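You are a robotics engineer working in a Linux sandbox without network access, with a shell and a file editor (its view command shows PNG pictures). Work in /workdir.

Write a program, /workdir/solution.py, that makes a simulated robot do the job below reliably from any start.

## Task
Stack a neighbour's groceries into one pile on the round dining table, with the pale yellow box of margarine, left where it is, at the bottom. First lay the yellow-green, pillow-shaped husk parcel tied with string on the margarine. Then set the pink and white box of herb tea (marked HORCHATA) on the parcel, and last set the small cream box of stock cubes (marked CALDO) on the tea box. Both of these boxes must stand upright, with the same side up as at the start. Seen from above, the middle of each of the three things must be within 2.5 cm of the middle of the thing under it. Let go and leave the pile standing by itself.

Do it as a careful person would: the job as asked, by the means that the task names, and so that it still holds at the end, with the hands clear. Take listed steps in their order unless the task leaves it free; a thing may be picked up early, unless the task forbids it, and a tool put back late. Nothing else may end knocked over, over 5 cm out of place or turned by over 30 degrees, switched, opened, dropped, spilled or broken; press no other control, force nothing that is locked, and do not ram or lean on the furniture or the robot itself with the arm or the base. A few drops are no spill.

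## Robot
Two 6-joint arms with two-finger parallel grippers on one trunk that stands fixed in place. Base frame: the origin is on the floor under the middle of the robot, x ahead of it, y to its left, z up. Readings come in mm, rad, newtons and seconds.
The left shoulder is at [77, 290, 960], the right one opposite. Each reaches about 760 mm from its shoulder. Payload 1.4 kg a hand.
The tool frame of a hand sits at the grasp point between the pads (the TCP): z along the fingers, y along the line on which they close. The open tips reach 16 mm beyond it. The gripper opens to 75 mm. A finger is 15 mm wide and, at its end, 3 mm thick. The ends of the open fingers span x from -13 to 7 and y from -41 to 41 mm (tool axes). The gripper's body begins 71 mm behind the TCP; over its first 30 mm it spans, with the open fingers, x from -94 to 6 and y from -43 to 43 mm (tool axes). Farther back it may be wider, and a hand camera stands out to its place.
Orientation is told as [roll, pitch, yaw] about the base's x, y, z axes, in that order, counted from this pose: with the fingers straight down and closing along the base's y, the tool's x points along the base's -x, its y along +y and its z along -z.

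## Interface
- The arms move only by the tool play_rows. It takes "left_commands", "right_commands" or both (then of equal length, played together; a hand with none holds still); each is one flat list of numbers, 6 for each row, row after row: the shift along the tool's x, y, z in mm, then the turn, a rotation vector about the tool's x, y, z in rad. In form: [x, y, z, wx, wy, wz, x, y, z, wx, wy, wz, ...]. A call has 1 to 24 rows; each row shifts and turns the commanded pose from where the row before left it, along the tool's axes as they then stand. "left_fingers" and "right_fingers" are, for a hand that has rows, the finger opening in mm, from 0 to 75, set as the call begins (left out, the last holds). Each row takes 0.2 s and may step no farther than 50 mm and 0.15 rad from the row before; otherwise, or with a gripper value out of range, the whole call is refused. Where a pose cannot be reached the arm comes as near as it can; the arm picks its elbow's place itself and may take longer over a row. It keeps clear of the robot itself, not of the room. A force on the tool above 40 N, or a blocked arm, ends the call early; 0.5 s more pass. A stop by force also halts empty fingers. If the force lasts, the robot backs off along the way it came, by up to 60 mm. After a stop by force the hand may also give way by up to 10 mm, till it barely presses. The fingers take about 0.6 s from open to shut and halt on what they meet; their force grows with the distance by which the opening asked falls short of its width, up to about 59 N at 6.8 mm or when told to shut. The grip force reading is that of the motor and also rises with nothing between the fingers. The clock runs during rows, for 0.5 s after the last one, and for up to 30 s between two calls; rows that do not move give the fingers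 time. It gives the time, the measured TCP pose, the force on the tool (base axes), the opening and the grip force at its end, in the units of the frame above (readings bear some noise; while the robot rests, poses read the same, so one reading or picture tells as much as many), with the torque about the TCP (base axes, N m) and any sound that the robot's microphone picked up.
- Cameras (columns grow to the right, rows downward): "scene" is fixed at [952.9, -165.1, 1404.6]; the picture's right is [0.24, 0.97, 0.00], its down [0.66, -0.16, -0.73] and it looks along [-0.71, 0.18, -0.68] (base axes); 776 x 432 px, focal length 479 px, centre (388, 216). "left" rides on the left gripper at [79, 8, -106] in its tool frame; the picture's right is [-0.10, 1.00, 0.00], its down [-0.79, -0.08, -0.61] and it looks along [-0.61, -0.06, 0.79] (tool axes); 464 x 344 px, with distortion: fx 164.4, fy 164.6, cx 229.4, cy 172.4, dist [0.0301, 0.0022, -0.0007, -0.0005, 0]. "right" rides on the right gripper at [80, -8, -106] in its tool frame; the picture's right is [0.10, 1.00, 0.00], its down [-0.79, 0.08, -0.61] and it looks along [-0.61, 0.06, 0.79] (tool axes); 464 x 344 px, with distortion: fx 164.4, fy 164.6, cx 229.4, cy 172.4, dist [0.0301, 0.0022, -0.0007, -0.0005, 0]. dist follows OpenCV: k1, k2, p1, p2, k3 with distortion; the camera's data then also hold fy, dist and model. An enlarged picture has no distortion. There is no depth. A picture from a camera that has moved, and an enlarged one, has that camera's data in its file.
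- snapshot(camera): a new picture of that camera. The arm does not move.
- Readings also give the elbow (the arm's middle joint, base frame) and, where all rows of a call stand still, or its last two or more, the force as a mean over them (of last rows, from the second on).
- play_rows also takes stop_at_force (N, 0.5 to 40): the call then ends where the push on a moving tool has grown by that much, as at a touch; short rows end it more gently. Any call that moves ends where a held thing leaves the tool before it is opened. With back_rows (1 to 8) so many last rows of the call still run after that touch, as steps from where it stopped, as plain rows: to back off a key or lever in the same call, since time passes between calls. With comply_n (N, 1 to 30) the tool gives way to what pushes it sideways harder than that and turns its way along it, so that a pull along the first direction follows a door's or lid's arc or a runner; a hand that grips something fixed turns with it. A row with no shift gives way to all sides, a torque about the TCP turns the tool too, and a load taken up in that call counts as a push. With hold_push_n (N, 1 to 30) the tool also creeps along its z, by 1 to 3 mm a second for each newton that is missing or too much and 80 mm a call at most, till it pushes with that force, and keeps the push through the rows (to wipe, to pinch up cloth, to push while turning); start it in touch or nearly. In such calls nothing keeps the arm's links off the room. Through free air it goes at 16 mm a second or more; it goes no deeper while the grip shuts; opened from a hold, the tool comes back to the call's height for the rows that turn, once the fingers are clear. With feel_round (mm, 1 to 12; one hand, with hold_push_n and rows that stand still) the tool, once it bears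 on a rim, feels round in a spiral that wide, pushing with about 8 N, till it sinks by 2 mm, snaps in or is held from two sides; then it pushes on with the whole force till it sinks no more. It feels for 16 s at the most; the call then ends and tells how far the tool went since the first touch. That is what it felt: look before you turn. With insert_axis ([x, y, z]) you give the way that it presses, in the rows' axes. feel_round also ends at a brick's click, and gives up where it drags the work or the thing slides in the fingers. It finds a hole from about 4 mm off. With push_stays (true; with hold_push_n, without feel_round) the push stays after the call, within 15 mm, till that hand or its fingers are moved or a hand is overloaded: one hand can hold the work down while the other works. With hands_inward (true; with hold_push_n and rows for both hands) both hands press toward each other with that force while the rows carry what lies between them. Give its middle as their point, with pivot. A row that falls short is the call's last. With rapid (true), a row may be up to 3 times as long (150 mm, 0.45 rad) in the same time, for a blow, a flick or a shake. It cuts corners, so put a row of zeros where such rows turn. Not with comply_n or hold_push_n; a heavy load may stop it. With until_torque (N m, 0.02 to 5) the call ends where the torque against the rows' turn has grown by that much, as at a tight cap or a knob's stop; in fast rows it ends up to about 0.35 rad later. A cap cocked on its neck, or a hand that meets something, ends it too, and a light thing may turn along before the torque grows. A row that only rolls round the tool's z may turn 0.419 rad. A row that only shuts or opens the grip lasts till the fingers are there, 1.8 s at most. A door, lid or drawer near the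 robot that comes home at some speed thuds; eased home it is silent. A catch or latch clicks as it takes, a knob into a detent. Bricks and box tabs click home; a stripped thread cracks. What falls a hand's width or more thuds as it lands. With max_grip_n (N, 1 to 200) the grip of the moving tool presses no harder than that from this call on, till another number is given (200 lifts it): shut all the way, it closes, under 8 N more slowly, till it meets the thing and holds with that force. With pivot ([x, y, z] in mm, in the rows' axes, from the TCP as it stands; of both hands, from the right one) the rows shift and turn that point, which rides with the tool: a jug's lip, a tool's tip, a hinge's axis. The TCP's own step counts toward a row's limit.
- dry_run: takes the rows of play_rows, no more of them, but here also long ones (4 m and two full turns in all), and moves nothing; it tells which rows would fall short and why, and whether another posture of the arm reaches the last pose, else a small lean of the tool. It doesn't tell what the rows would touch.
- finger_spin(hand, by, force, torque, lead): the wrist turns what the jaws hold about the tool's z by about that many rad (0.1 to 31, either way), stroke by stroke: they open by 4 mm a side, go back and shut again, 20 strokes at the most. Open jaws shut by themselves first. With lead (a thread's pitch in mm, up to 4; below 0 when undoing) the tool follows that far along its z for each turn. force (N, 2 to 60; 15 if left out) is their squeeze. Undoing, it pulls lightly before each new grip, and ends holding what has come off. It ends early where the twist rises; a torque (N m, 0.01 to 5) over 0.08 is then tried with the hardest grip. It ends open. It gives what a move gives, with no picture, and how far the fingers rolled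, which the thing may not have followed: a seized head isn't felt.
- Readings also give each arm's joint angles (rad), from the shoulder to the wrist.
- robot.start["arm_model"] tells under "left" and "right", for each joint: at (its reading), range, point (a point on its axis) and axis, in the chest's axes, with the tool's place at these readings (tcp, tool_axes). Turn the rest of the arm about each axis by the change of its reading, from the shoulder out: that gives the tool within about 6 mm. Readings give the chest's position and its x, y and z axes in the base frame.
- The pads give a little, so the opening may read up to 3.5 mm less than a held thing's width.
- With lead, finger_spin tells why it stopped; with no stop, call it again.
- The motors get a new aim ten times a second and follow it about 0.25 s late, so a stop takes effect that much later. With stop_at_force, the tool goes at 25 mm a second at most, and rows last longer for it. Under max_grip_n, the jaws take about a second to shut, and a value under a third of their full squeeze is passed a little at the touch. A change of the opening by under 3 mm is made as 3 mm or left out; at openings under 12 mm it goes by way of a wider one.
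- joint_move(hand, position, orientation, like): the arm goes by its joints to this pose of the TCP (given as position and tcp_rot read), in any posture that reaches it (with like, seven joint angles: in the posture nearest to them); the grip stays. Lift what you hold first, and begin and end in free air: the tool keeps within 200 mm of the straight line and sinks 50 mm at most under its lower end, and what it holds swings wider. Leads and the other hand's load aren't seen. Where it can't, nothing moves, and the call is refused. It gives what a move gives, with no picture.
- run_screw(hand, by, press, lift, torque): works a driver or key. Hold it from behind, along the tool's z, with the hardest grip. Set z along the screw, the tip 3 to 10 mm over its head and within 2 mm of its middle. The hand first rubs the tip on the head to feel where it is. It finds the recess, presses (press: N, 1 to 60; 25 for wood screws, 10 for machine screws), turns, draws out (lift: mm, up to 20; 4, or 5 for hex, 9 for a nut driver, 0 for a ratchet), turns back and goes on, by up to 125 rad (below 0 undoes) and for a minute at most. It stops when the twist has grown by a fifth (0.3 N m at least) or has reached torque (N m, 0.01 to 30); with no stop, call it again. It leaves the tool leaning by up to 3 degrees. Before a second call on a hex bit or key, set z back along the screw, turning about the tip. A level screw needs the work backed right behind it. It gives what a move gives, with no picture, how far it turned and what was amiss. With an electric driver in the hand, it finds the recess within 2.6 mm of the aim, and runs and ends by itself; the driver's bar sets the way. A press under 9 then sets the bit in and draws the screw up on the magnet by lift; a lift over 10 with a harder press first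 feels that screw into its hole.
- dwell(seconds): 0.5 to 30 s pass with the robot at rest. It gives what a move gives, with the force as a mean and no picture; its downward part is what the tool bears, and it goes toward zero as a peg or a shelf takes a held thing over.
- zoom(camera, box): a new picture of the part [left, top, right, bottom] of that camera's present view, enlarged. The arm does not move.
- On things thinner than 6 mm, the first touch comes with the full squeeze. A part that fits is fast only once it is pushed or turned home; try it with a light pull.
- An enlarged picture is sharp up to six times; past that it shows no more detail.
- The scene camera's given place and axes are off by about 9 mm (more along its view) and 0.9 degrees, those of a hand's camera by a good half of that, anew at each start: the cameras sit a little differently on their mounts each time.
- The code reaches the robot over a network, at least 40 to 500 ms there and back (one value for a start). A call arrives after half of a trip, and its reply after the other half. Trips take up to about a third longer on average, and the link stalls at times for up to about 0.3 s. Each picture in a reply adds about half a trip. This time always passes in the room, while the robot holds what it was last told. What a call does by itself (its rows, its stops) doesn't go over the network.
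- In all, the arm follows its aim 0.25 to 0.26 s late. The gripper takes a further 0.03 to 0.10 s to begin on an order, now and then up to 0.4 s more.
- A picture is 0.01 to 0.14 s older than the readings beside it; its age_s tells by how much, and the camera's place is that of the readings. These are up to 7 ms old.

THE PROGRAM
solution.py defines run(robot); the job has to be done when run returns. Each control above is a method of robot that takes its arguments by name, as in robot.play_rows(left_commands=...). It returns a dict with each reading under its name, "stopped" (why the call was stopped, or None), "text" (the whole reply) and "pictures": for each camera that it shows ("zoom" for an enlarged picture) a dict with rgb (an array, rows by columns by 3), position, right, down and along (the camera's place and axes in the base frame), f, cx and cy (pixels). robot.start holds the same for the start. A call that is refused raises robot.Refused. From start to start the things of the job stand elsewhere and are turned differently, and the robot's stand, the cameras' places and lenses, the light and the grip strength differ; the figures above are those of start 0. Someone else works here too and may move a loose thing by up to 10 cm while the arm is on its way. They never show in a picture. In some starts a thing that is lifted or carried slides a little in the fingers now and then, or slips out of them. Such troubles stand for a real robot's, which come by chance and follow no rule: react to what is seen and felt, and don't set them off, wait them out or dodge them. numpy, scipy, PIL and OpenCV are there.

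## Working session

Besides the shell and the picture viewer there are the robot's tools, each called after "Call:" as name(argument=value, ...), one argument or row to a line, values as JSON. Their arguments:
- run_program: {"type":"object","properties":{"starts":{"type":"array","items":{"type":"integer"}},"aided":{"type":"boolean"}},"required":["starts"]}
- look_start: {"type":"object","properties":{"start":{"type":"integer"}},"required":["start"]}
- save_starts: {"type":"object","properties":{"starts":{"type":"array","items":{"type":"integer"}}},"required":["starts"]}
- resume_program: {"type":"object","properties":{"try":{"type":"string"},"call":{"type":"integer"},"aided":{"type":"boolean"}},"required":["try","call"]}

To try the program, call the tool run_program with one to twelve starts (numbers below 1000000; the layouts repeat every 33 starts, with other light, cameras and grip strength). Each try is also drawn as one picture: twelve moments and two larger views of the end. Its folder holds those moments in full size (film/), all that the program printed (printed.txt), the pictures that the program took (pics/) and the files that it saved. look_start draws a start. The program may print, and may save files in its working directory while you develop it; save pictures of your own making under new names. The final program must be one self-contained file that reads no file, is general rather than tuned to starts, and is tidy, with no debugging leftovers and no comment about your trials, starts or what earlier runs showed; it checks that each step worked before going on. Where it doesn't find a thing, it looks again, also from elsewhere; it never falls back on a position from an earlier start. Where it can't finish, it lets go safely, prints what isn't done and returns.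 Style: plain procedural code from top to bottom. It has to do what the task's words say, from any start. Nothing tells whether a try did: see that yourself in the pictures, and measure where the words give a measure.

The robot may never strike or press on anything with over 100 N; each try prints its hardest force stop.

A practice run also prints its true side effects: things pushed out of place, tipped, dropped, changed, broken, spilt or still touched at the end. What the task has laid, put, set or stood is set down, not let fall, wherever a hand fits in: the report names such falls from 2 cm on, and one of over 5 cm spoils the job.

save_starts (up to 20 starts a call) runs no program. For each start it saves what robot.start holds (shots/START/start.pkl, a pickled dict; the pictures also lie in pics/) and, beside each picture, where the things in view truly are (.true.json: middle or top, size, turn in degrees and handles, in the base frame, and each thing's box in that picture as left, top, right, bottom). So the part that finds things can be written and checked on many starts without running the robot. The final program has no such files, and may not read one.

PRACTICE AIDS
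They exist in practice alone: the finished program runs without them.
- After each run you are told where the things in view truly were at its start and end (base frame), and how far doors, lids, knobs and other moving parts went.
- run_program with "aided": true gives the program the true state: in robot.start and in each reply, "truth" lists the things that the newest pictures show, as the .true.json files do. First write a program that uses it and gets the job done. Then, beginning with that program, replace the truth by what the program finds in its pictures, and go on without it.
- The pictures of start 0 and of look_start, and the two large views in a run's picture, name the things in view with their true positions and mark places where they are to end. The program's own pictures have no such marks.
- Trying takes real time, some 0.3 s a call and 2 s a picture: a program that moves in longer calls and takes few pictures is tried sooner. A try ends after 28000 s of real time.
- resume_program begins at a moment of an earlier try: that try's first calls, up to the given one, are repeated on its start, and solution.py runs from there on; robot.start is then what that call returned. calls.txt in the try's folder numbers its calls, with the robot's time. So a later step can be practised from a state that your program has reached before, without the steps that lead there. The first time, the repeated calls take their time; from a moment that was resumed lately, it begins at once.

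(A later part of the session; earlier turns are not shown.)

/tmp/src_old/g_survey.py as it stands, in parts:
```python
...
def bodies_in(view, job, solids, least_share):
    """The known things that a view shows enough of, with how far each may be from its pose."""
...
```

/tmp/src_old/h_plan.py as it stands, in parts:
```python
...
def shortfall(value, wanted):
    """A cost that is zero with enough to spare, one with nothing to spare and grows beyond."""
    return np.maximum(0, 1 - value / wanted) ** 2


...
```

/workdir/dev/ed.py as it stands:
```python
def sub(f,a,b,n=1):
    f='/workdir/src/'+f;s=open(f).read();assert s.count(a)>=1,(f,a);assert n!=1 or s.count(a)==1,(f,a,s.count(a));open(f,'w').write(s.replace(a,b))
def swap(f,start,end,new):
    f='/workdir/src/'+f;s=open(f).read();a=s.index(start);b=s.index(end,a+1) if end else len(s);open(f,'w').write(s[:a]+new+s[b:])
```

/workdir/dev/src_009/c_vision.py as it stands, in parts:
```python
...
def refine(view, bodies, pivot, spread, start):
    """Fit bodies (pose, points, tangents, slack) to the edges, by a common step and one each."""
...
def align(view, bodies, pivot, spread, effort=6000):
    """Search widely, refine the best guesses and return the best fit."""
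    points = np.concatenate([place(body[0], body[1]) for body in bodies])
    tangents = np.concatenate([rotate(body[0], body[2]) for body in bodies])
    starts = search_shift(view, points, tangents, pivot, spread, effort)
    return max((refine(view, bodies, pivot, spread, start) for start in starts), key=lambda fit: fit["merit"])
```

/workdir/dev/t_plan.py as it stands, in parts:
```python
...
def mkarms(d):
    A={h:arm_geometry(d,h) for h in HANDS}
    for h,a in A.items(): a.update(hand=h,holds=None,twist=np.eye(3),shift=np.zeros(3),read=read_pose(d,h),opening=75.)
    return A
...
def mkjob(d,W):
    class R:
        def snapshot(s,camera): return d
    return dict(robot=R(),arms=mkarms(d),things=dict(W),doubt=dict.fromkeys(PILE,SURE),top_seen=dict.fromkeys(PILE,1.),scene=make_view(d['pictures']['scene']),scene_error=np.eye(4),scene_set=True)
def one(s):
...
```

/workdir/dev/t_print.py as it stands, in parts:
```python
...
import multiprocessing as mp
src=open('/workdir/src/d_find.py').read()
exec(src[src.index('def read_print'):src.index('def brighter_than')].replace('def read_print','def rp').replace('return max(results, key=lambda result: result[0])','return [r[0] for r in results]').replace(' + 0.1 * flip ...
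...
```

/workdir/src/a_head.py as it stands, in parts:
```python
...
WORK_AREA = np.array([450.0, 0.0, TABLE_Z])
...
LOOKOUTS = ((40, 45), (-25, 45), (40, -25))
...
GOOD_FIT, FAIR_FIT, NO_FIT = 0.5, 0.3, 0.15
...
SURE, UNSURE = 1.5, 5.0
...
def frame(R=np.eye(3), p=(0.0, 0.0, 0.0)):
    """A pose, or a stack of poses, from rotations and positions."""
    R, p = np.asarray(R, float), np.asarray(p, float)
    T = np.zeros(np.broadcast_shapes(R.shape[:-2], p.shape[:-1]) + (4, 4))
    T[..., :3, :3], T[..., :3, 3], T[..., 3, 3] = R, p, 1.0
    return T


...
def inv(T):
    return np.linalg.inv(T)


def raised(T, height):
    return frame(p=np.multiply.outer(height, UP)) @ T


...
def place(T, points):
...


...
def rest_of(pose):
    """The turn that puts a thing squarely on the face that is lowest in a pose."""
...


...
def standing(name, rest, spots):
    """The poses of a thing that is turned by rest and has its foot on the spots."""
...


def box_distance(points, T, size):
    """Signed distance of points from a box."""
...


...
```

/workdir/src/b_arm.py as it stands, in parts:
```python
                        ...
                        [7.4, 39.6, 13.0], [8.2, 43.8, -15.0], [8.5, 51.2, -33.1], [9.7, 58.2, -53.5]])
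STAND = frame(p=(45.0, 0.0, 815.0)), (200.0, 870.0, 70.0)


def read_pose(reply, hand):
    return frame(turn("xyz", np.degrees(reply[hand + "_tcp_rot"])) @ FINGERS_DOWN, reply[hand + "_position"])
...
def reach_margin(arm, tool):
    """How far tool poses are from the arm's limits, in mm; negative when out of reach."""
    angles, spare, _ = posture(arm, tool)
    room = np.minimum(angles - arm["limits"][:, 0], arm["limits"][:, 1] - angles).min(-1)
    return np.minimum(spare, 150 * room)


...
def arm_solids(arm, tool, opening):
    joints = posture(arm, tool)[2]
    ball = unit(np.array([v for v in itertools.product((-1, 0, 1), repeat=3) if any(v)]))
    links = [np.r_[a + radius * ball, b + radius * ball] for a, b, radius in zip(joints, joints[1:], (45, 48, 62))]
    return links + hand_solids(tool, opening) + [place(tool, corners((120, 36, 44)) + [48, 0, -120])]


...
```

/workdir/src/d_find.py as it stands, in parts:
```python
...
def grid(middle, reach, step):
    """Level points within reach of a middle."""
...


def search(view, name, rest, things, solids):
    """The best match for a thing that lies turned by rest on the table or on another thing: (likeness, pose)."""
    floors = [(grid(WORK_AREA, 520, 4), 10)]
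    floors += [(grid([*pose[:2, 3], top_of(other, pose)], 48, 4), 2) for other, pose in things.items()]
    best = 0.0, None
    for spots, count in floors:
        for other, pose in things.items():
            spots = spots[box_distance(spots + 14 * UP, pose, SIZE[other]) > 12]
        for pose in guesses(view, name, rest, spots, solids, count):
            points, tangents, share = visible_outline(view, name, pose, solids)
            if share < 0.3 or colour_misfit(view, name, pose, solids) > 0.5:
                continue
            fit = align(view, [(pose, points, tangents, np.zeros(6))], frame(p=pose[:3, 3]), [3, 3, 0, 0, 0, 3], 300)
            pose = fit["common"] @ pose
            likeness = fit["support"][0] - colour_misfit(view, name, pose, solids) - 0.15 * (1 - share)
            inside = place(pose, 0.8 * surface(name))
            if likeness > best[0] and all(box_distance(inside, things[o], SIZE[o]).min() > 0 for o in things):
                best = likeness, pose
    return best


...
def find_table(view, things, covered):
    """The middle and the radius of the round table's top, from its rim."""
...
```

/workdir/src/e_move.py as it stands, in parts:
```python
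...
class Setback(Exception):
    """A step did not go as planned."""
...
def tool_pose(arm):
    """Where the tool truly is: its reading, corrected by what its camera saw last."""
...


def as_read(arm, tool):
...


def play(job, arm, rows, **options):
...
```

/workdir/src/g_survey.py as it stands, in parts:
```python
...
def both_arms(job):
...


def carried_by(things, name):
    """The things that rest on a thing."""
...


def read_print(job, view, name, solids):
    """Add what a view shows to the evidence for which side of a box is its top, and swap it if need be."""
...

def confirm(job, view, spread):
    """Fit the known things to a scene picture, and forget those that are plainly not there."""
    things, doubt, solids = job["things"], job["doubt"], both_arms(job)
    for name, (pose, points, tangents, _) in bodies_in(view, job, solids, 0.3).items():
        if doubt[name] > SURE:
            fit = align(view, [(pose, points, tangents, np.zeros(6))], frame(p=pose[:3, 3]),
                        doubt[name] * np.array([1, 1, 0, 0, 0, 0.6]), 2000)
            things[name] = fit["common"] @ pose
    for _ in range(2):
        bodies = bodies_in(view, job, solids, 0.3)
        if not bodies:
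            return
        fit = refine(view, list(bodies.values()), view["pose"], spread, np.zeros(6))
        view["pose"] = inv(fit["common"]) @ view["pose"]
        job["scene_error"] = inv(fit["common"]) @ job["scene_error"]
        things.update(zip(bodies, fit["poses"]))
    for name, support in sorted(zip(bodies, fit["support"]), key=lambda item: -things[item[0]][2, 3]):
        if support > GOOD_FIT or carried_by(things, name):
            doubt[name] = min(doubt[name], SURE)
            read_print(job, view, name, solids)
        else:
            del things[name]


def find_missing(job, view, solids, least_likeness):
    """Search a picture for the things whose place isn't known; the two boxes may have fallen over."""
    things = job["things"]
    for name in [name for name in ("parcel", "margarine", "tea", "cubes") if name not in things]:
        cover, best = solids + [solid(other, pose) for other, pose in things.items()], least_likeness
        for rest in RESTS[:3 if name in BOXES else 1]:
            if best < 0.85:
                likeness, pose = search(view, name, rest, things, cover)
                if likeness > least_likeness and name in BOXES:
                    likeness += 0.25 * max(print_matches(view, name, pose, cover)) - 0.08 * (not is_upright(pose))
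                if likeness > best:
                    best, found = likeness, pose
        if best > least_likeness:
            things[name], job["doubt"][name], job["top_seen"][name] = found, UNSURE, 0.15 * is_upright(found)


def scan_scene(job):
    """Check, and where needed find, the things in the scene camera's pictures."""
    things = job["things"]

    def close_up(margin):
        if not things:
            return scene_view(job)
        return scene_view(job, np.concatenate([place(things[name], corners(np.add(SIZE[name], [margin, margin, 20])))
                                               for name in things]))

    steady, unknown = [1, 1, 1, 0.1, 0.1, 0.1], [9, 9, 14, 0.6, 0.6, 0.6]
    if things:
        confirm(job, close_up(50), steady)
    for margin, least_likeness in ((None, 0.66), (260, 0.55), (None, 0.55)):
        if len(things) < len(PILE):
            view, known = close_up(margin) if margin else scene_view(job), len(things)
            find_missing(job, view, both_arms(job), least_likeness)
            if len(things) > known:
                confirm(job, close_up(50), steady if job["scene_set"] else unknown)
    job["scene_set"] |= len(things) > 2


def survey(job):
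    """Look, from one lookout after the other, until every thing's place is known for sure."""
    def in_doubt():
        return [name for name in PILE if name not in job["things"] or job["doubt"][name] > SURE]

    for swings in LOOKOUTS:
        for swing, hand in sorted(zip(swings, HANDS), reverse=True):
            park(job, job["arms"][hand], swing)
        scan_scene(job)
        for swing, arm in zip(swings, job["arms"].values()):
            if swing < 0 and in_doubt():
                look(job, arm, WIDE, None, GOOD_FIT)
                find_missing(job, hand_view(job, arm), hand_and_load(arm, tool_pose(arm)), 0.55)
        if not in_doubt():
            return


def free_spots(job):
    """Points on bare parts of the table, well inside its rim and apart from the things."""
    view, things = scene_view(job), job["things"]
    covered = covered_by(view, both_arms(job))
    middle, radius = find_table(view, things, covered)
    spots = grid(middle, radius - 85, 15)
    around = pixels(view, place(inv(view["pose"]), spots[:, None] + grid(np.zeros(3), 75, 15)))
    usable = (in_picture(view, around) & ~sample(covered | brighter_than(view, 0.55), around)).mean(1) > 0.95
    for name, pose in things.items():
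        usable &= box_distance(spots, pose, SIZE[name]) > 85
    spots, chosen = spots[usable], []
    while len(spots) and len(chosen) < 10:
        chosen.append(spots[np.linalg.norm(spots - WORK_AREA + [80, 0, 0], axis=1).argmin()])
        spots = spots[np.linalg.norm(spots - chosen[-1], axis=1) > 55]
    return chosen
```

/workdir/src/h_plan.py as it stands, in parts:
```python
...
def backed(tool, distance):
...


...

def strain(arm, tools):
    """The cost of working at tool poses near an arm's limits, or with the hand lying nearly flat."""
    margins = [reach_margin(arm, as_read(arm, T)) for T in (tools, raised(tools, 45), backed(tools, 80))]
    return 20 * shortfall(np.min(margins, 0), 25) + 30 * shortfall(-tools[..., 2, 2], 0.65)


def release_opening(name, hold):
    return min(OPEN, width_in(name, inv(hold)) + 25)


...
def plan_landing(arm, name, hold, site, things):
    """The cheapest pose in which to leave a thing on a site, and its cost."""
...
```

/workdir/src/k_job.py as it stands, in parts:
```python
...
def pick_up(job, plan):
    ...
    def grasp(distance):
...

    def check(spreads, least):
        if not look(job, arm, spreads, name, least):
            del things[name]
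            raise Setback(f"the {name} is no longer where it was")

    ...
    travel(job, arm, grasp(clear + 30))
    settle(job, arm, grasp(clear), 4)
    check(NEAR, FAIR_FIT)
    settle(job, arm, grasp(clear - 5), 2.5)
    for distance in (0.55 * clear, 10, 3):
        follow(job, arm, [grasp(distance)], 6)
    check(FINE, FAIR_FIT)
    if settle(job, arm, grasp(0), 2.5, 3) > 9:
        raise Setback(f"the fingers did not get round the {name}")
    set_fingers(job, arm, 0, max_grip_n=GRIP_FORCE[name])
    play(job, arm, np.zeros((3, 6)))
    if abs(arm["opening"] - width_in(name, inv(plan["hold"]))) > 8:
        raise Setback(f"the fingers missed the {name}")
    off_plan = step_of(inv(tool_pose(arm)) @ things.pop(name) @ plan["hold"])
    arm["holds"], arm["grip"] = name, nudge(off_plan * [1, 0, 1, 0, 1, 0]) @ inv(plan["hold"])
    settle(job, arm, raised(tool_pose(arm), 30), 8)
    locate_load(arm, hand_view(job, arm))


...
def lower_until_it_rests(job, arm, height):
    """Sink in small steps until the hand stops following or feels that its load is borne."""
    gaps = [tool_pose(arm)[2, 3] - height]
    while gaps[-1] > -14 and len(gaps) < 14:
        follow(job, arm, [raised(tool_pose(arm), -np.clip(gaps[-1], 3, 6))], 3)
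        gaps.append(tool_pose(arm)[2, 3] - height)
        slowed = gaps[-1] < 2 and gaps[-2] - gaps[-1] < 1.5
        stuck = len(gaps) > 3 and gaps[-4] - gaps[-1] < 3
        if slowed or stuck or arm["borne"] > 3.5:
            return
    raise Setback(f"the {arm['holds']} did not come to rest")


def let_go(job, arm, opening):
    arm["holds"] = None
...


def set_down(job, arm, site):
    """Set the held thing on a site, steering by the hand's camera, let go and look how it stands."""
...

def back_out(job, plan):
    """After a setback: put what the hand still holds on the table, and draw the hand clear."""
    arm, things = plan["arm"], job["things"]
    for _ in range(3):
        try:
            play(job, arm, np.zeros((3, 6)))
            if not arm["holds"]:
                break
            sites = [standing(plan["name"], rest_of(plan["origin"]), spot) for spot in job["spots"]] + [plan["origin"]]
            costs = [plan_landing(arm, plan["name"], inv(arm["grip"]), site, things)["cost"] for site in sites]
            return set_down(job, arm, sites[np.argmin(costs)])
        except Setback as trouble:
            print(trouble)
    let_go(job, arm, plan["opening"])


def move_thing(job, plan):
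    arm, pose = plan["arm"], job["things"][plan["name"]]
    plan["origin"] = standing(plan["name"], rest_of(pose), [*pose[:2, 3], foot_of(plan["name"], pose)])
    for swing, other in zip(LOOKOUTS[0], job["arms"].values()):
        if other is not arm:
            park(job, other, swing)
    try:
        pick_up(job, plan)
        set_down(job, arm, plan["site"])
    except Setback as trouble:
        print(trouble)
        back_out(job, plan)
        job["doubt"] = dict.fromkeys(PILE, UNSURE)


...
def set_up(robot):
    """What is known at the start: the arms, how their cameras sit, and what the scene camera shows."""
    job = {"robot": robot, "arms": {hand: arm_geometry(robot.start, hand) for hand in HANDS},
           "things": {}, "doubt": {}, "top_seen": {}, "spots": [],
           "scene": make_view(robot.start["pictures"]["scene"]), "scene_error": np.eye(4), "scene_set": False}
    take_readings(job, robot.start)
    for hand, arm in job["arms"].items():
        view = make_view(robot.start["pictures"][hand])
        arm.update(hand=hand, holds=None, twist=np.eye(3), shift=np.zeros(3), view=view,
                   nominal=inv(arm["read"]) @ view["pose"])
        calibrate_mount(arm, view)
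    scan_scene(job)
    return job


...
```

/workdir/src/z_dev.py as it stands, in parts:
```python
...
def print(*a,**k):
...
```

```bash
cd /workdir/dev && python - <<'E'
from ed import *
f='b_arm.py'
sub(f,'''STAND = frame(p=(45.0, 0.0, 815.0)), (200.0, 870.0, 70.0)
''','''STAND = frame(p=(45.0, 0.0, 815.0)), (200.0, 870.0, 70.0)
# Points of the hand, and how far from its stand the robot keeps each of them.
GUARDED = np.array([[87, 0, -116, 38], [0, 42, 10, 20], [0, -42, 10, 20], [0, 62, -55, 20], [0, -62, -55, 20]])
''')
sub(f,'''    return np.minimum(spare, 150 * room)
''','''    gap = (box_distance(place(tool, GUARDED[:, :3]), *STAND) - GUARDED[:, 3]).min(-1)
    return np.min([spare, 150 * room, 2 * gap], 0)
''')
sub(f,'(45, 48, 62)','(50, 55, 85)')
f='h_plan.py'
swap(f,'def strain(','def release_opening(','''def strain(arm, tools):
    """The cost of working at tool poses near an arm's limits, nearly flat, or like one that has failed."""
    margins = [reach_margin(arm, as_read(arm, T)) for T in (tools, raised(tools, 45), backed(tools, 80))]
    failures = sum(np.linalg.norm((tools - failed) * [60, 60, 60, 1], axis=(-2, -1)) < 25 for failed in arm["failed"])
    return 20 * shortfall(np.min(margins, 0), 25) + 30 * shortfall(-tools[..., 2, 2], 0.65) + 8 * failures


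''')
f='d_find.py'
sub(f,'def search(view, name, rest, things, solids):','def search(view, name, rest, table, things, solids):')
sub(f,'floors = [(grid(WORK_AREA, 520, 4), 10)]','floors = [(table, 10)]')
f='g_survey.py'
swap(f,'def confirm(','def find_missing(','''def confirm(job, view, spread):
    """Fit the known things to a scene picture, and count those as lost that are plainly not there."""
    things, doubt, checked, solids = job["things"], job["doubt"], job["checked"], both_arms(job)
    for name, (pose, points, tangents, _) in bodies_in(view, job, solids, 0.3).items():
        if doubt[name] > SURE:
            fit = align(view, [(pose, points, tangents, np.zeros(6))], frame(p=pose[:3, 3]),
                        doubt[name] * np.array([1, 1, 0, 0, 0, 0.6]), 2000)
            if fit["support"][0] > FAIR_FIT:
                things[name] = fit["common"] @ pose
    for _ in range(2):
        bodies = bodies_in(view, job, solids, 0.3)
        if not bodies:
            return
        fit = refine(view, list(bodies.values()), view["pose"], spread, np.zeros(6))
        if max(fit["support"]) > GOOD_FIT:
            view["pose"] = inv(fit["common"]) @ view["pose"]
            job["scene_error"] = inv(fit["common"]) @ job["scene_error"]
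            things.update(zip(bodies, fit["poses"]))
    support = dict(zip(bodies, fit["support"]))
    for name in sorted(things, key=lambda name: -things[name][2, 3]):
        above = carried_by(things, name)
        if support.get(name, 0) > GOOD_FIT or checked.intersection(above):
            checked.add(name)
            doubt[name] = SURE
            read_print(job, view, name, solids)
        elif name in support and name not in checked and not above:
            job["lost"][name] = things.pop(name)


''')
sub(f,'search(view, name, rest, things, cover)','search(view, name, rest, job["floor"], things, cover)')
sub(f,'''    """Check, and where needed find, the things in the scene camera's pictures."""''','''    """Check the things, lost ones too, in the scene camera's pictures, and search for those still missing."""''')
sub(f,'''    if things:
        confirm(job, close_up(50), steady)
''','''    recalled = {name: pose for name, pose in job["lost"].items() if name not in things}
    things.update(recalled)
    job["doubt"].update(dict.fromkeys(recalled, UNSURE))
    if things:
        confirm(job, close_up(50), steady)
    for name in set(recalled) - job["checked"]:
        things.pop(name, None)
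''')
sub(f,'''    for swings in LOOKOUTS:
''','''    job["checked"].clear()
    for swings in LOOKOUTS:
''')
sub(f,'''    middle, radius = find_table(view, things, covered)
    spots = grid(middle, radius - 85, 15)
''','''    if not job["table"]:
        job["table"] = find_table(view, things, covered)
    middle, radius = job["table"]
    job["floor"] = job["floor"][np.linalg.norm(job["floor"] - middle, axis=1) < radius + 10]
    spots = grid(middle, radius - 85, 15)
''')
f='k_job.py'
sub(f,'''            del things[name]
''','''            job["lost"][name] = things.pop(name)
''')
sub(f,'''        raise Setback(f"the fingers did not get round the {name}")
''','''        arm["failed"].append(grasp(0))
        raise Setback(f"the fingers did not get round the {name}")
''')
sub(f,'''        raise Setback(f"the fingers missed the {name}")
''','''        arm["failed"].append(grasp(0))
        raise Setback(f"the fingers missed the {name}")
''')
sub(f,'''    raise Setback(f"the {arm['holds']} did not come to rest")
''','''    arm["failed"].append(tool_pose(arm))
    raise Setback(f"the {arm['holds']} did not come to rest")
''')
swap(f,'def back_out(','def move_thing(','''def back_out(job, plan):
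    """After a setback: put what the hand still holds back, or on a free spot, and draw the hand clear."""
    arm, name = plan["arm"], plan["name"]
    sites = [plan["origin"]] + [standing(name, rest_of(plan["origin"]), spot) for spot in job["spots"]]
    for _ in range(min(3, len(sites))):
        try:
            play(job, arm, np.zeros((3, 6)))
            if not arm["holds"]:
                break
            costs = [plan_landing(arm, name, inv(arm["grip"]), site, job["things"])["cost"]
                     - 5 * (site is plan["origin"]) for site in sites]
            return set_down(job, arm, sites.pop(np.argmin(costs)))
        except Setback as trouble:
            print(trouble)
    let_go(job, arm, plan["opening"])


''')
sub(f,'''"things": {}, "doubt": {}, "top_seen": {}, "spots": [],''','''"things": {}, "doubt": {}, "top_seen": {}, "lost": {}, "checked": set(),
           "table": None, "floor": grid(WORK_AREA, 520, 4), "spots": [],''')
sub(f,'holds=None, twist','holds=None, failed=[], twist')
E
sed -i "s/top_seen=dict.fromkeys(PILE,1.),/top_seen=dict.fromkeys(PILE,1.),lost={},checked=set(),table=None,floor=grid(WORK_AREA,520,4),/; s/holds=None,twist/holds=None,failed=[],twist/" t_plan.py
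OMP_NUM_THREADS=1 timeout 570 python t_plan.py | cut -c1-165 | sed 's/  */ /g'; cd ..; for s in 34 35 36 37 38 39 41 42 44 50 64; do grep -A14 -E "slipped" runs/010_start$s/dev.txt | grep truth | head -1 | cut -c1-170; done
```

```text
 0 n10 | cub[477. 222.] l c15.8 t25 [0. 5.] o39| par r c0.1 t30 [0. 2.] o75 | tea l c0.1 t30 [0. 5.] o75 | cub l c0.3 t35 [ 0. -3.] o58 27s
 1 n10 | par r c0.0 t25 [0. 2.] o75 | tea r c0.1 t25 [0. 5.] o75 | cub l c0.6 t35 [ 0. -3.] o58 11s
 2 n10 | cub[426. -21.] l c1.1 t25 [10. -3.] o58| par r c0.3 t35 [0. 2.] o75 | tea l c2.7 t55 [0. 5.] o75 | cub r c0.6 t40 [ 0. -3.] o58 26s
 3 n10 | par r c0.2 t30 [0. 2.] o75 | tea l c0.1 t30 [0. 5.] o75 | cub l c0.3 t35 [ 0. -3.] o58 9s
 4 n10 | par r c0.4 t40 [0. 2.] o75 | tea l c0.2 t30 [0. 5.] o75 | cub l c0.3 t30 [ 0. -3.] o58 10s
 5 n10 | par r c0.0 t25 [0. 2.] o75 | tea r c0.1 t25 [0. 5.] o75 | cub l c0.5 t40 [ 0. -3.] o58 10s
 6 n10 | par r c0.1 t30 [0. 2.] o75 | tea l c0.6 t35 [0. 5.] o75 | cub l c0.5 t40 [ 0. -3.] o58 8s
 8 n10 | par r c0.0 t25 [0. 2.] o75 | tea r c0.1 t25 [0. 5.] o75 | cub r c0.3 t35 [ 0. -3.] o58 11s
 9 n10 | par r c0.2 t30 [0. 2.] o75 | tea l c0.2 t30 [0. 5.] o75 | cub l c0.4 t35 [ 0. -3.] o58 11s
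10 n10 | par r c0.0 t25 [0. 2.] o75 | tea r c0.1 t25 [0. 5.] o75 | cub l c0.2 t25 [ 0. -3.] o58 12s
11 n10 | par r c0.2 t35 [0. 2.] o75 | tea r c0.1 t25 [0. 5.] o75 | cub l c0.7 t40 [ 0. -3.] o58 11s
12 n10 | cub[ 607. -122.] r c27.5 t30 [-0. -3.] o75| par r c0.0 t25 [0. 2.] o75 | tea l c0.1 t25 [0. 5.] o75 | cub r c3.1 t50 [0. 5.] o58 
13 n10 | par r c0.1 t30 [0. 2.] o75 | tea r c0.2 t30 [0. 5.] o75 | cub l c0.9 t45 [ 0. -3.] o58 9s
14 n10 | par r c0.0 t30 [0. 2.] o75 | tea r c0.6 t40 [0. 5.] o75 | cub l c1.2 t45 [ 0. -3.] o58 12s
15 n10 | cub[376. 236.] l c0.5 t35 [ 0. -3.] o50| par r c0.0 t25 [0. 2.] o75 | tea r c0.1 t25 [0. 5.] o75 | cub l c0.2 t25 [ 0. -3.] o58 32s
16 n10 | par r c0.0 t25 [0. 2.] o75 | tea l c0.1 t25 [0. 5.] o75 | cub l c0.2 t30 [ 0. -3.] o58 12s
17 n9 | par r c0.0 t25 [0. 2.] o75 | tea l c0.8 t45 [0. 5.] o75 | cub l c1.8 t45 [-10. -3.] o58 12s
18 n10 | par r c0.2 t30 [0. 2.] o75 | tea r c3.3 t25 [ 0. 13.] o74 | cub l c0.3 t35 [ 0. -3.] o58 15s
19 n10 | par r c0.0 t25 [0. 2.] o75 | tea l c0.2 t25 [0. 5.] o75 | cub l c0.2 t30 [ 0. -3.] o58 12s
20 n8 | tea[304. 66.] l c0.1 t20 [0. 5.] o75| par r c0.0 t30 [0. 2.] o75 | tea r c2.9 t20 [0. 5.] o75 | cub r c0.2 t30 [ 0. -3.] o58 30s
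21 n10 | par r c0.2 t35 [0. 2.] o75 | tea l c1.4 t50 [0. 5.] o75 | cub l c5.9 t50 [-10. -3.] o58 11s
22 n10 | cub[419. 250.] l c0.2 t25 [ 0. -3.] o58| par r c0.0 t25 [0. 2.] o75 | tea l c0.2 t15 [0. 5.] o75 | cub l c0.2 t25 [ 0. -3.] o58 31s
23 n10 | par r c0.3 t15 [0. 2.] o75 | tea l c0.4 t15 [0. 5.] o75 | cub l c0.2 t30 [ 0. -3.] o58 14s
24 n10 | par r c0.0 t25 [0. 2.] o75 | tea l c4.9 t-25 [0. 5.] o75 | cub l c0.5 t35 [ 0. -3.] o58 10s
25 n10 | cub[438. -49.] l c0.2 t20 [ 0. -3.] o58| par r c26.5 t50 [-30. 2.] o75 | tea l c1.4 t50 [0. 5.] o75 | cub r c0.9 t40 [ 0. -3.] o58 44s
26 n10 | par r c0.0 t25 [0. 2.] o75 | tea l c0.2 t25 [0. 5.] o75 | cub l c0.5 t40 [ 0. -3.] o58 11s
27 n3 | cub[ 364. -447.] r c0.2 t25 [ 0. -3.] o58| par r c22.2 t0 [0. 2.] o64 | tea r c0.1 t25 [0. 5.] o75 | cub r c0.2 t25 [ 0. -3.] o58 39
28 n10 | par r c0.0 t25 [0. 2.] o75 | tea l c5.0 t20 [-18. 13.] o75 | cub l c0.2 t30 [ 0. -3.] o58 9s
29 n10 | cub[355. -41.] l c0.2 t25 [ 0. -3.] o58| par r c0.0 t25 [0. 2.] o75 | tea l c0.4 t10 [0. 5.] o75 | cub l c0.2 t25 [ 0. -3.] o58 33s
30 n10 | par r c0.0 t25 [0. 2.] o75 | tea l c0.2 t15 [0. 5.] o75 | cub l c0.2 t25 [ 0. -3.] o58 10s
31 n10 | par r c0.0 t30 [0. 2.] o75 | tea l c0.4 t30 [0. 5.] o75 | cub l c0.3 t35 [ 0. -3.] o58 13s
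32 n10 | par r c0.0 t25 [0. 2.] o75 | tea l c4.4 t-25 [0. 5.] o75 | cub l c0.4 t35 [ 0. -3.] o58 9s
[116]    truth p[448.0, -70.0]z805.0y-50.0t0 m[447.0, -69.0]z760.0y-140.0t0 t[445.0, -68.0]z833.0y-1.0t0 c[410.0, 41.0]z760.0y-45.0t0
[39]    truth p[576.0, -218.0]z760.0y-45.0t0 m[589.0, -91.0]z760.0y-50.0t0 t[363.0, 148.0]z760.0y-45.0t0 c[374.0, 8.0]z760.0y-118.0t0
[115]    truth p[522.0, 20.0]z805.0y-75.0t0 m[520.0, 18.0]z760.0y-35.0t0 t[521.0, 17.0]z833.0y-15.0t0 c[493.0, 121.0]z760.0y-47.0t0
[113]    truth p[496.0, 33.0]z805.0y-41.0t0 m[497.0, 32.0]z760.0y48.0t0 t[496.0, 31.0]z833.0y28.0t0 c[458.0, 202.0]z760.0y60.0t90
[125]    truth m[501.0, -73.0]z760.0y128.0t0 t[501.0, -74.0]z833.0y-32.0t0 c[405.0, 39.0]z760.0y-39.0t0
[34]    truth p[528.0, -50.0]z805.0y-33.0t0 m[538.0, -1.0]z760.0y-114.0t0 t[314.0, 246.0]z760.0y-45.0t0 c[477.0, 116.0]z760.0y-45.0t0
[69]    truth p[487.0, -88.0]z805.0y-63.0t0 m[488.0, -89.0]z760.0y27.0t0 t[363.0, -58.0]z760.0y-111.0t90 c[434.0, -6.0]z760.0y-45.0t0
[111]    truth p[505.0, 11.0]z805.0y-20.0t0 m[504.0, 12.0]z760.0y-71.0t0 t[505.0, 13.0]z833.0y-80.0t0 c[391.0, 62.0]z760.0y-68.0t0
[75]    truth p[518.0, -20.0]z805.0y-43.0t0 m[515.0, -21.0]z760.0y48.0t0 t[378.0, 62.0]z760.0y-103.0t0 c[459.0, 56.0]z760.0y-45.0t0
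[69]    truth p[510.0, -121.0]z805.0y-2.0t0 m[507.0, -120.0]z760.0y-72.0t0 t[449.0, -10.0]z760.0y-70.0t0 c[542.0, 6.0]z760.0y-90.0t0
[27]    truth p[438.0, -86.0]z760.0y-46.0t0 m[518.0, 31.0]z760.0y-124.0t0 t[297.0, 238.0]z760.0y-45.0t0 c[443.0, 172.0]z760.0y-45.0t0
```

```bash
cd /workdir; ls src; wc -l src/*.py; cat build.sh
```

```text
a_head.py
b_arm.py
c_vision.py
d_find.py
e_move.py
f_sight.py
g_survey.py
h_plan.py
k_job.py
z_dev.py
  151 src/a_head.py
  115 src/b_arm.py
  200 src/c_vision.py
  130 src/d_find.py
  135 src/e_move.py
   91 src/f_sight.py
  149 src/g_survey.py
  150 src/h_plan.py
  189 src/k_job.py
  109 src/z_dev.py
 1419 total
#!/bin/bash
# build.sh [final]: concatenate the parts; without "final" the dev tail is appended
cd /workdir
if [ "$1" = final ]; then cat src/[a-y]_*.py > solution.py; else cat src/[a-z]_*.py > solution.py; fi
python -m py_compile solution.py && wc -l solution.py
```

```bash
cd /workdir; cat src/a_head.py src/b_arm.py
```

```text
"""Stack the parcel, the tea box and the stock cubes on the margarine.

The things are found by fitting their outlines to the scene camera's pictures. Since the arms'
readings are off, every grip and every set-down is steered by the hand's own camera.
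Poses are 4 x 4 matrices in the base frame; lengths are in mm, angles in degrees unless noted.
"""
import itertools

import cv2
import numpy as np
from scipy.optimize import least_squares
from scipy.signal import detrend
from scipy.sparse import coo_matrix
from scipy.sparse.csgraph import dijkstra
from scipy.spatial import ConvexHull
from scipy.spatial.transform import Rotation

TABLE_Z = 760.0
TABLE_RADIUS = 555.0
WORK_AREA = np.array([450.0, 0.0, TABLE_Z])
SIZE = {"margarine": (110.0, 60.0, 45.0), "parcel": (100.0, 55.0, 28.0),
        "tea": (120.0, 60.0, 70.0), "cubes": (70.0, 30.0, 50.0)}
ROUNDING = {"margarine": 0.0, "parcel": 11.0, "tea": 0.0, "cubes": 0.0}
# Yellowness and redness of the things (logarithms of colour ratios): usual values and their scatter.
TINT = {"margarine": ((0.19, 0.035), (0.04, 0.02)), "parcel": ((0.35, -0.005), (0.05, 0.018)),
        "tea": ((-0.015, 0.11), (0.03, 0.03)), "cubes": ((0.11, 0.055), (0.04, 0.02))}
# How dark the two boxes' print is on each face (axis, side), from the bottom up; their undersides are blank.
PRINT = {(0, -1): "00000200000", (0, 1): "00000200000", (1, -1): "21440032256", (1, 1): "23301111100",
         (2, 1): "00013331000"}
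BOXES = ("tea", "cubes")
PILE = ("margarine", "parcel", "tea", "cubes")
HANDS = ("left", "right")
OPEN = 75.0
GRIP_FORCE = {"parcel": 5.0, "tea": 9.0, "cubes": 9.0}
GRIP_DEPTH = {"parcel": 12.0, "tea": 30.0, "cubes": 28.0}
TRAVEL_GAP = 50.0
WELL_CENTRED = 18.0
MOST_MOVES = 14
HOPELESS = 70.0
# How far the left and the right arm are swung outward while the cameras look for the things.
LOOKOUTS = ((40, 45), (-25, 45), (40, -25))
# The share of an outline that a picture has to bear out.
GOOD_FIT, FAIR_FIT, NO_FIT = 0.5, 0.3, 0.15
# How far a thing may be from where it is thought to be.
SURE, UNSURE = 1.5, 5.0
# How far (shift, twist) a hand may be from where it is thought to be, for each round of a fit.
WIDE, NEAR, FINE = ((14, 2.5), (5, 1.5), (2, 0.7)), ((4, 1.0),), ((2, 0.5),)
UP = np.array([0.0, 0.0, 1.0])
FINGERS_DOWN = np.diag([-1.0, 1.0, -1.0])
# A box upright, on a side and on an end; then the same with the opposite face up.
RESTS = Rotation.from_euler("xy", [[0, 0], [90, 0], [0, 90], [180, 0], [-90, 0], [0, -90]], True).as_matrix().round()


# ---------------------------------------------------------------- poses and solids

def frame(R=np.eye(3), p=(0.0, 0.0, 0.0)):
    """A pose, or a stack of poses, from rotations and positions."""
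    R, p = np.asarray(R, float), np.asarray(p, float)
    T = np.zeros(np.broadcast_shapes(R.shape[:-2], p.shape[:-1]) + (4, 4))
    T[..., :3, :3], T[..., :3, 3], T[..., 3, 3] = R, p, 1.0
    return T


def turn(axes, degrees):
    return Rotation.from_euler(axes, degrees, degrees=True).as_matrix()


def nudge(step):
    """The pose for a shift and a rotation vector in degrees, six numbers in all."""
    step = np.asarray(step, float)
    return frame(Rotation.from_rotvec(step[..., 3:], degrees=True).as_matrix(), step[..., :3])


def step_of(T):
    return np.r_[T[:3, 3], Rotation.from_matrix(T[:3, :3]).as_rotvec(degrees=True)]


def inv(T):
    return np.linalg.inv(T)


def raised(T, height):
    return frame(p=np.multiply.outer(height, UP)) @ T


def distance(a, b):
    return np.linalg.norm((a - b)[:3, 3])


def shortfall(value, wanted):
    """A cost that is zero with enough to spare, one with nothing to spare and grows beyond."""
    return np.maximum(0, 1 - value / wanted) ** 2


def rotate(T, vectors):
    return vectors @ np.swapaxes(T[..., :3, :3], -1, -2)


def place(T, points):
    return rotate(T, points) + T[..., None, :3, 3]


def unit(vectors):
    return vectors / (np.linalg.norm(vectors, axis=-1, keepdims=True) + 1e-9)


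def corners(size):
    return np.array(list(itertools.product((-0.5, 0.5), repeat=3))) * size


def top_of(name, pose):
    return pose[2, 3] + np.abs(pose[2, :3]) @ SIZE[name] / 2


def foot_of(name, pose):
    return 2 * pose[2, 3] - top_of(name, pose)


def rest_of(pose):
    """The turn that puts a thing squarely on the face that is lowest in a pose."""
    return max(RESTS, key=lambda rest: rest[2] @ pose[2, :3])


def is_upright(pose):
    return pose[2, 2] > 0.98


def standing(name, rest, spots):
    """The poses of a thing that is turned by rest and has its foot on the spots."""
    return frame(rest, spots + top_of(name, frame(rest)) * UP)


def box_distance(points, T, size):
    """Signed distance of points from a box."""
    out = np.abs((points - T[:3, 3]) @ T[:3, :3]) - np.array(size) / 2
    return np.linalg.norm(np.maximum(out, 0), axis=-1) + np.minimum(out.max(-1), 0)


def hidden(eye, points, solids):
    """Which points lie behind one of the convex solids, each given by its vertices."""
    result = np.zeros(points.shape[:-1], bool)
    for vertices in solids:
        planes = np.unique(ConvexHull(vertices).equations.round(5), axis=0)
        outside = planes[:, :3] @ eye + planes[:, 3]
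        slope = (points - eye) @ planes[:, :3].T
        crossing = -outside / np.where(slope == 0, 1e-9, slope)
        enter = np.where(slope < 0, crossing, 0).max(-1)
        leave = np.where(slope < 0, 1, crossing).min(-1)
        result |= np.maximum(enter, 0) < np.minimum(leave, 1)
    return result


# ---------------------------------------------------------------- the arm and the hand

# The edge of an open finger as its camera sees it, from the inner base round the tip (tool axes).
FINGER_EDGE = np.array([[-41.2, 37.5, -36.2], [-16.6, 37.5, 0.8], [-4.1, 37.5, 14.2], [6.4, 37.3, 13.5],
                        [7.4, 39.6, 13.0], [8.2, 43.8, -15.0], [8.5, 51.2, -33.1], [9.7, 58.2, -53.5]])
STAND = frame(p=(45.0, 0.0, 815.0)), (200.0, 870.0, 70.0)
# Points of the hand, and how far from its stand the robot keeps each of them.
GUARDED = np.array([[87, 0, -116, 38], [0, 42, 10, 20], [0, -42, 10, 20], [0, 62, -55, 20], [0, -62, -55, 20]])


def read_pose(reply, hand):
    return frame(turn("xyz", np.degrees(reply[hand + "_tcp_rot"])) @ FINGERS_DOWN, reply[hand + "_position"])


def arm_geometry(start, hand):
    """Link lengths and angle limits of an arm, from the robot's own model."""
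    model = start["arm_model"][hand]
    point, axis = np.array(model["point"]) + start["chest position"], np.array(model["axis"])
    tool = frame(np.array(model["tool_axes"]).T, np.add(model["tcp"], start["chest position"]))
    wrist = point[6] + axis[6] * ((point[5] - point[6]) @ axis[6])
    arm = {"base": np.r_[point[0, :2], point[1, 2]], "offset": np.linalg.norm((point[1] - point[0])[:2]),
           "upper": np.linalg.norm(point[3] - point[1]), "fore": np.linalg.norm(point[4] - point[3]),
           "neck": np.linalg.norm(wrist - point[4]), "wrist": place(inv(tool), wrist[None])}
    angles = posture(arm, tool)[0]
    side = np.array([-np.sin(angles[0]), np.cos(angles[0]), 0])
    joints = [0, 1, 3, 4, 5, 6]
    sense = np.sign((axis[joints] * [UP, side, side, side, np.cross(tool[:3, 2], side), tool[:3, 2]]).sum(1))
    travel = np.array(model["range"])[joints] - np.array(model["at"])[joints, None]
    arm["limits"] = np.sort(angles[:, None] + sense[:, None] * travel, axis=1)
    return arm


def posture(arm, tool):
    """Joint angles (rad), the reach to spare, and shoulder, elbow, neck and wrist for tool poses."""
    wrist = place(tool, arm["wrist"])[..., 0, :]
    offset, fingers = wrist - arm["base"], tool[..., :3, 2]
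    swing = np.arctan2(offset[..., 1], offset[..., 0])
    out = np.stack([np.cos(swing), np.sin(swing), 0 * swing], -1)

    def direction(from_vertical):
        return out * np.sin(from_vertical)[..., None] + UP * np.cos(from_vertical)[..., None]

    lean = np.arcsin(np.clip((fingers * np.cross(UP, out)).sum(-1), -1, 1))
    pitch = np.arctan2((fingers * out).sum(-1), fingers[..., 2]) % (2 * np.pi)
    shoulder, neck = arm["base"] + arm["offset"] * out, wrist - arm["neck"] * direction(pitch)
    span, upper, fore = np.linalg.norm(neck - shoulder, axis=-1), arm["upper"], arm["fore"]
    bend = np.arccos(np.clip((span ** 2 - upper ** 2 - fore ** 2) / (2 * upper * fore), -1, 1))
    rise = (np.arctan2(((neck - shoulder) * out).sum(-1), (neck - shoulder)[..., 2])
            - np.arctan2(fore * np.sin(bend), upper + fore * np.cos(bend)))
    hinge = direction(pitch + np.pi / 2)
    roll = np.arctan2(-(tool[..., :3, 1] * hinge).sum(-1), (tool[..., :3, 0] * hinge).sum(-1))
    return (np.stack([swing, rise, bend, pitch - rise - bend, lean, roll], -1), upper + fore - span,
            np.stack([shoulder, shoulder + upper * direction(rise), neck, wrist], -2))


def reach_margin(arm, tool):
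    """How far tool poses are from the arm's limits, in mm; negative when out of reach."""
    angles, spare, _ = posture(arm, tool)
    room = np.minimum(angles - arm["limits"][:, 0], arm["limits"][:, 1] - angles).min(-1)
    gap = (box_distance(place(tool, GUARDED[:, :3]), *STAND) - GUARDED[:, 3]).min(-1)
    return np.min([spare, 150 * room, 2 * gap], 0)


def hand_solids(tool, opening):
    """The two fingers and the gripper's body as convex solids."""
    finger = np.array([[-7, -1, 16], [9, -1, 16], [-7, 5, 16], [9, 5, 16], [-22, -1, 0],
                       [-70, -1, -65], [11, -1, -65], [-70, 26, -65], [11, 26, -65]]) + [0, opening / 2, 0]
    body = corners((108, 2 * max(46, opening / 2 + 26), 150)) + [-42, 0, -135]
    return [place(tool, part) for part in (finger, finger * [1, -1, 1], body)]


def arm_solids(arm, tool, opening):
    joints = posture(arm, tool)[2]
    ball = unit(np.array([v for v in itertools.product((-1, 0, 1), repeat=3) if any(v)]))
    links = [np.r_[a + radius * ball, b + radius * ball] for a, b, radius in zip(joints, joints[1:], (50, 55, 85))]
    return links + hand_solids(tool, opening) + [place(tool, corners((120, 36, 44)) + [48, 0, -120])]


def hand_balls(opening):
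    """The hand as balls (x, y, z, radius) in the tool's frame; the fingers' ones have no radius."""
    balls = [(x, side * (opening / 2 + 3 + 0.27 * back), 16 - back, 0)
             for back in (0, 10, 22, 36, 50, 64, 78) for side in (-1, 1)
             for x in np.linspace(-13 - 0.9 * back, 7, 2 + back // 25)]
    half = max(45, opening / 2 + 24) - 12
    balls += [(x, y, -76, 12) for x in np.linspace(-82, -4, 5) for y in np.linspace(-half, half, 6)]
    balls += [(-44, 0, -120, 36), (-44, 0, -150, 40), (-44, 0, -180, 50), (87, 0, -116, 22)]
    return np.array(balls + [(x, 0, -122, 9) for x in (10, 30, 50, 70)], float)


def surface(name):
    """Points spread over a thing."""
    return np.array(list(itertools.product(*(np.linspace(-0.5, 0.5, count) for count in (7, 4, 3))))) * SIZE[name]


def width_in(name, grip):
    """A thing's size along the line on which the fingers close."""
    return SIZE[name][np.abs(grip[1, :3]).argmax()]


def load_balls(name, grip):
    return np.c_[place(grip, surface(name)), np.zeros(len(surface(name)))]


def clearance(tool, balls, things):
    """The least distance of the balls, at tool poses, from the things, the table and the robot's stand.

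    Things that stand on others get a wider berth; the fingers may come down to the table.
    """
    points = place(tool, balls[:, :3])
    room = np.minimum(points[..., 2] - TABLE_Z + 20 * (balls[:, 3] == 0), box_distance(points, *STAND))
    for name, pose in things.items():
        berth = ROUNDING[name] + 8 * (foot_of(name, pose) > TABLE_Z + 20)
        room = np.minimum(room, box_distance(points, pose, np.array(SIZE[name]) - 2 * ROUNDING[name]) - berth)
    return (room - balls[:, 3]).min(-1)
```

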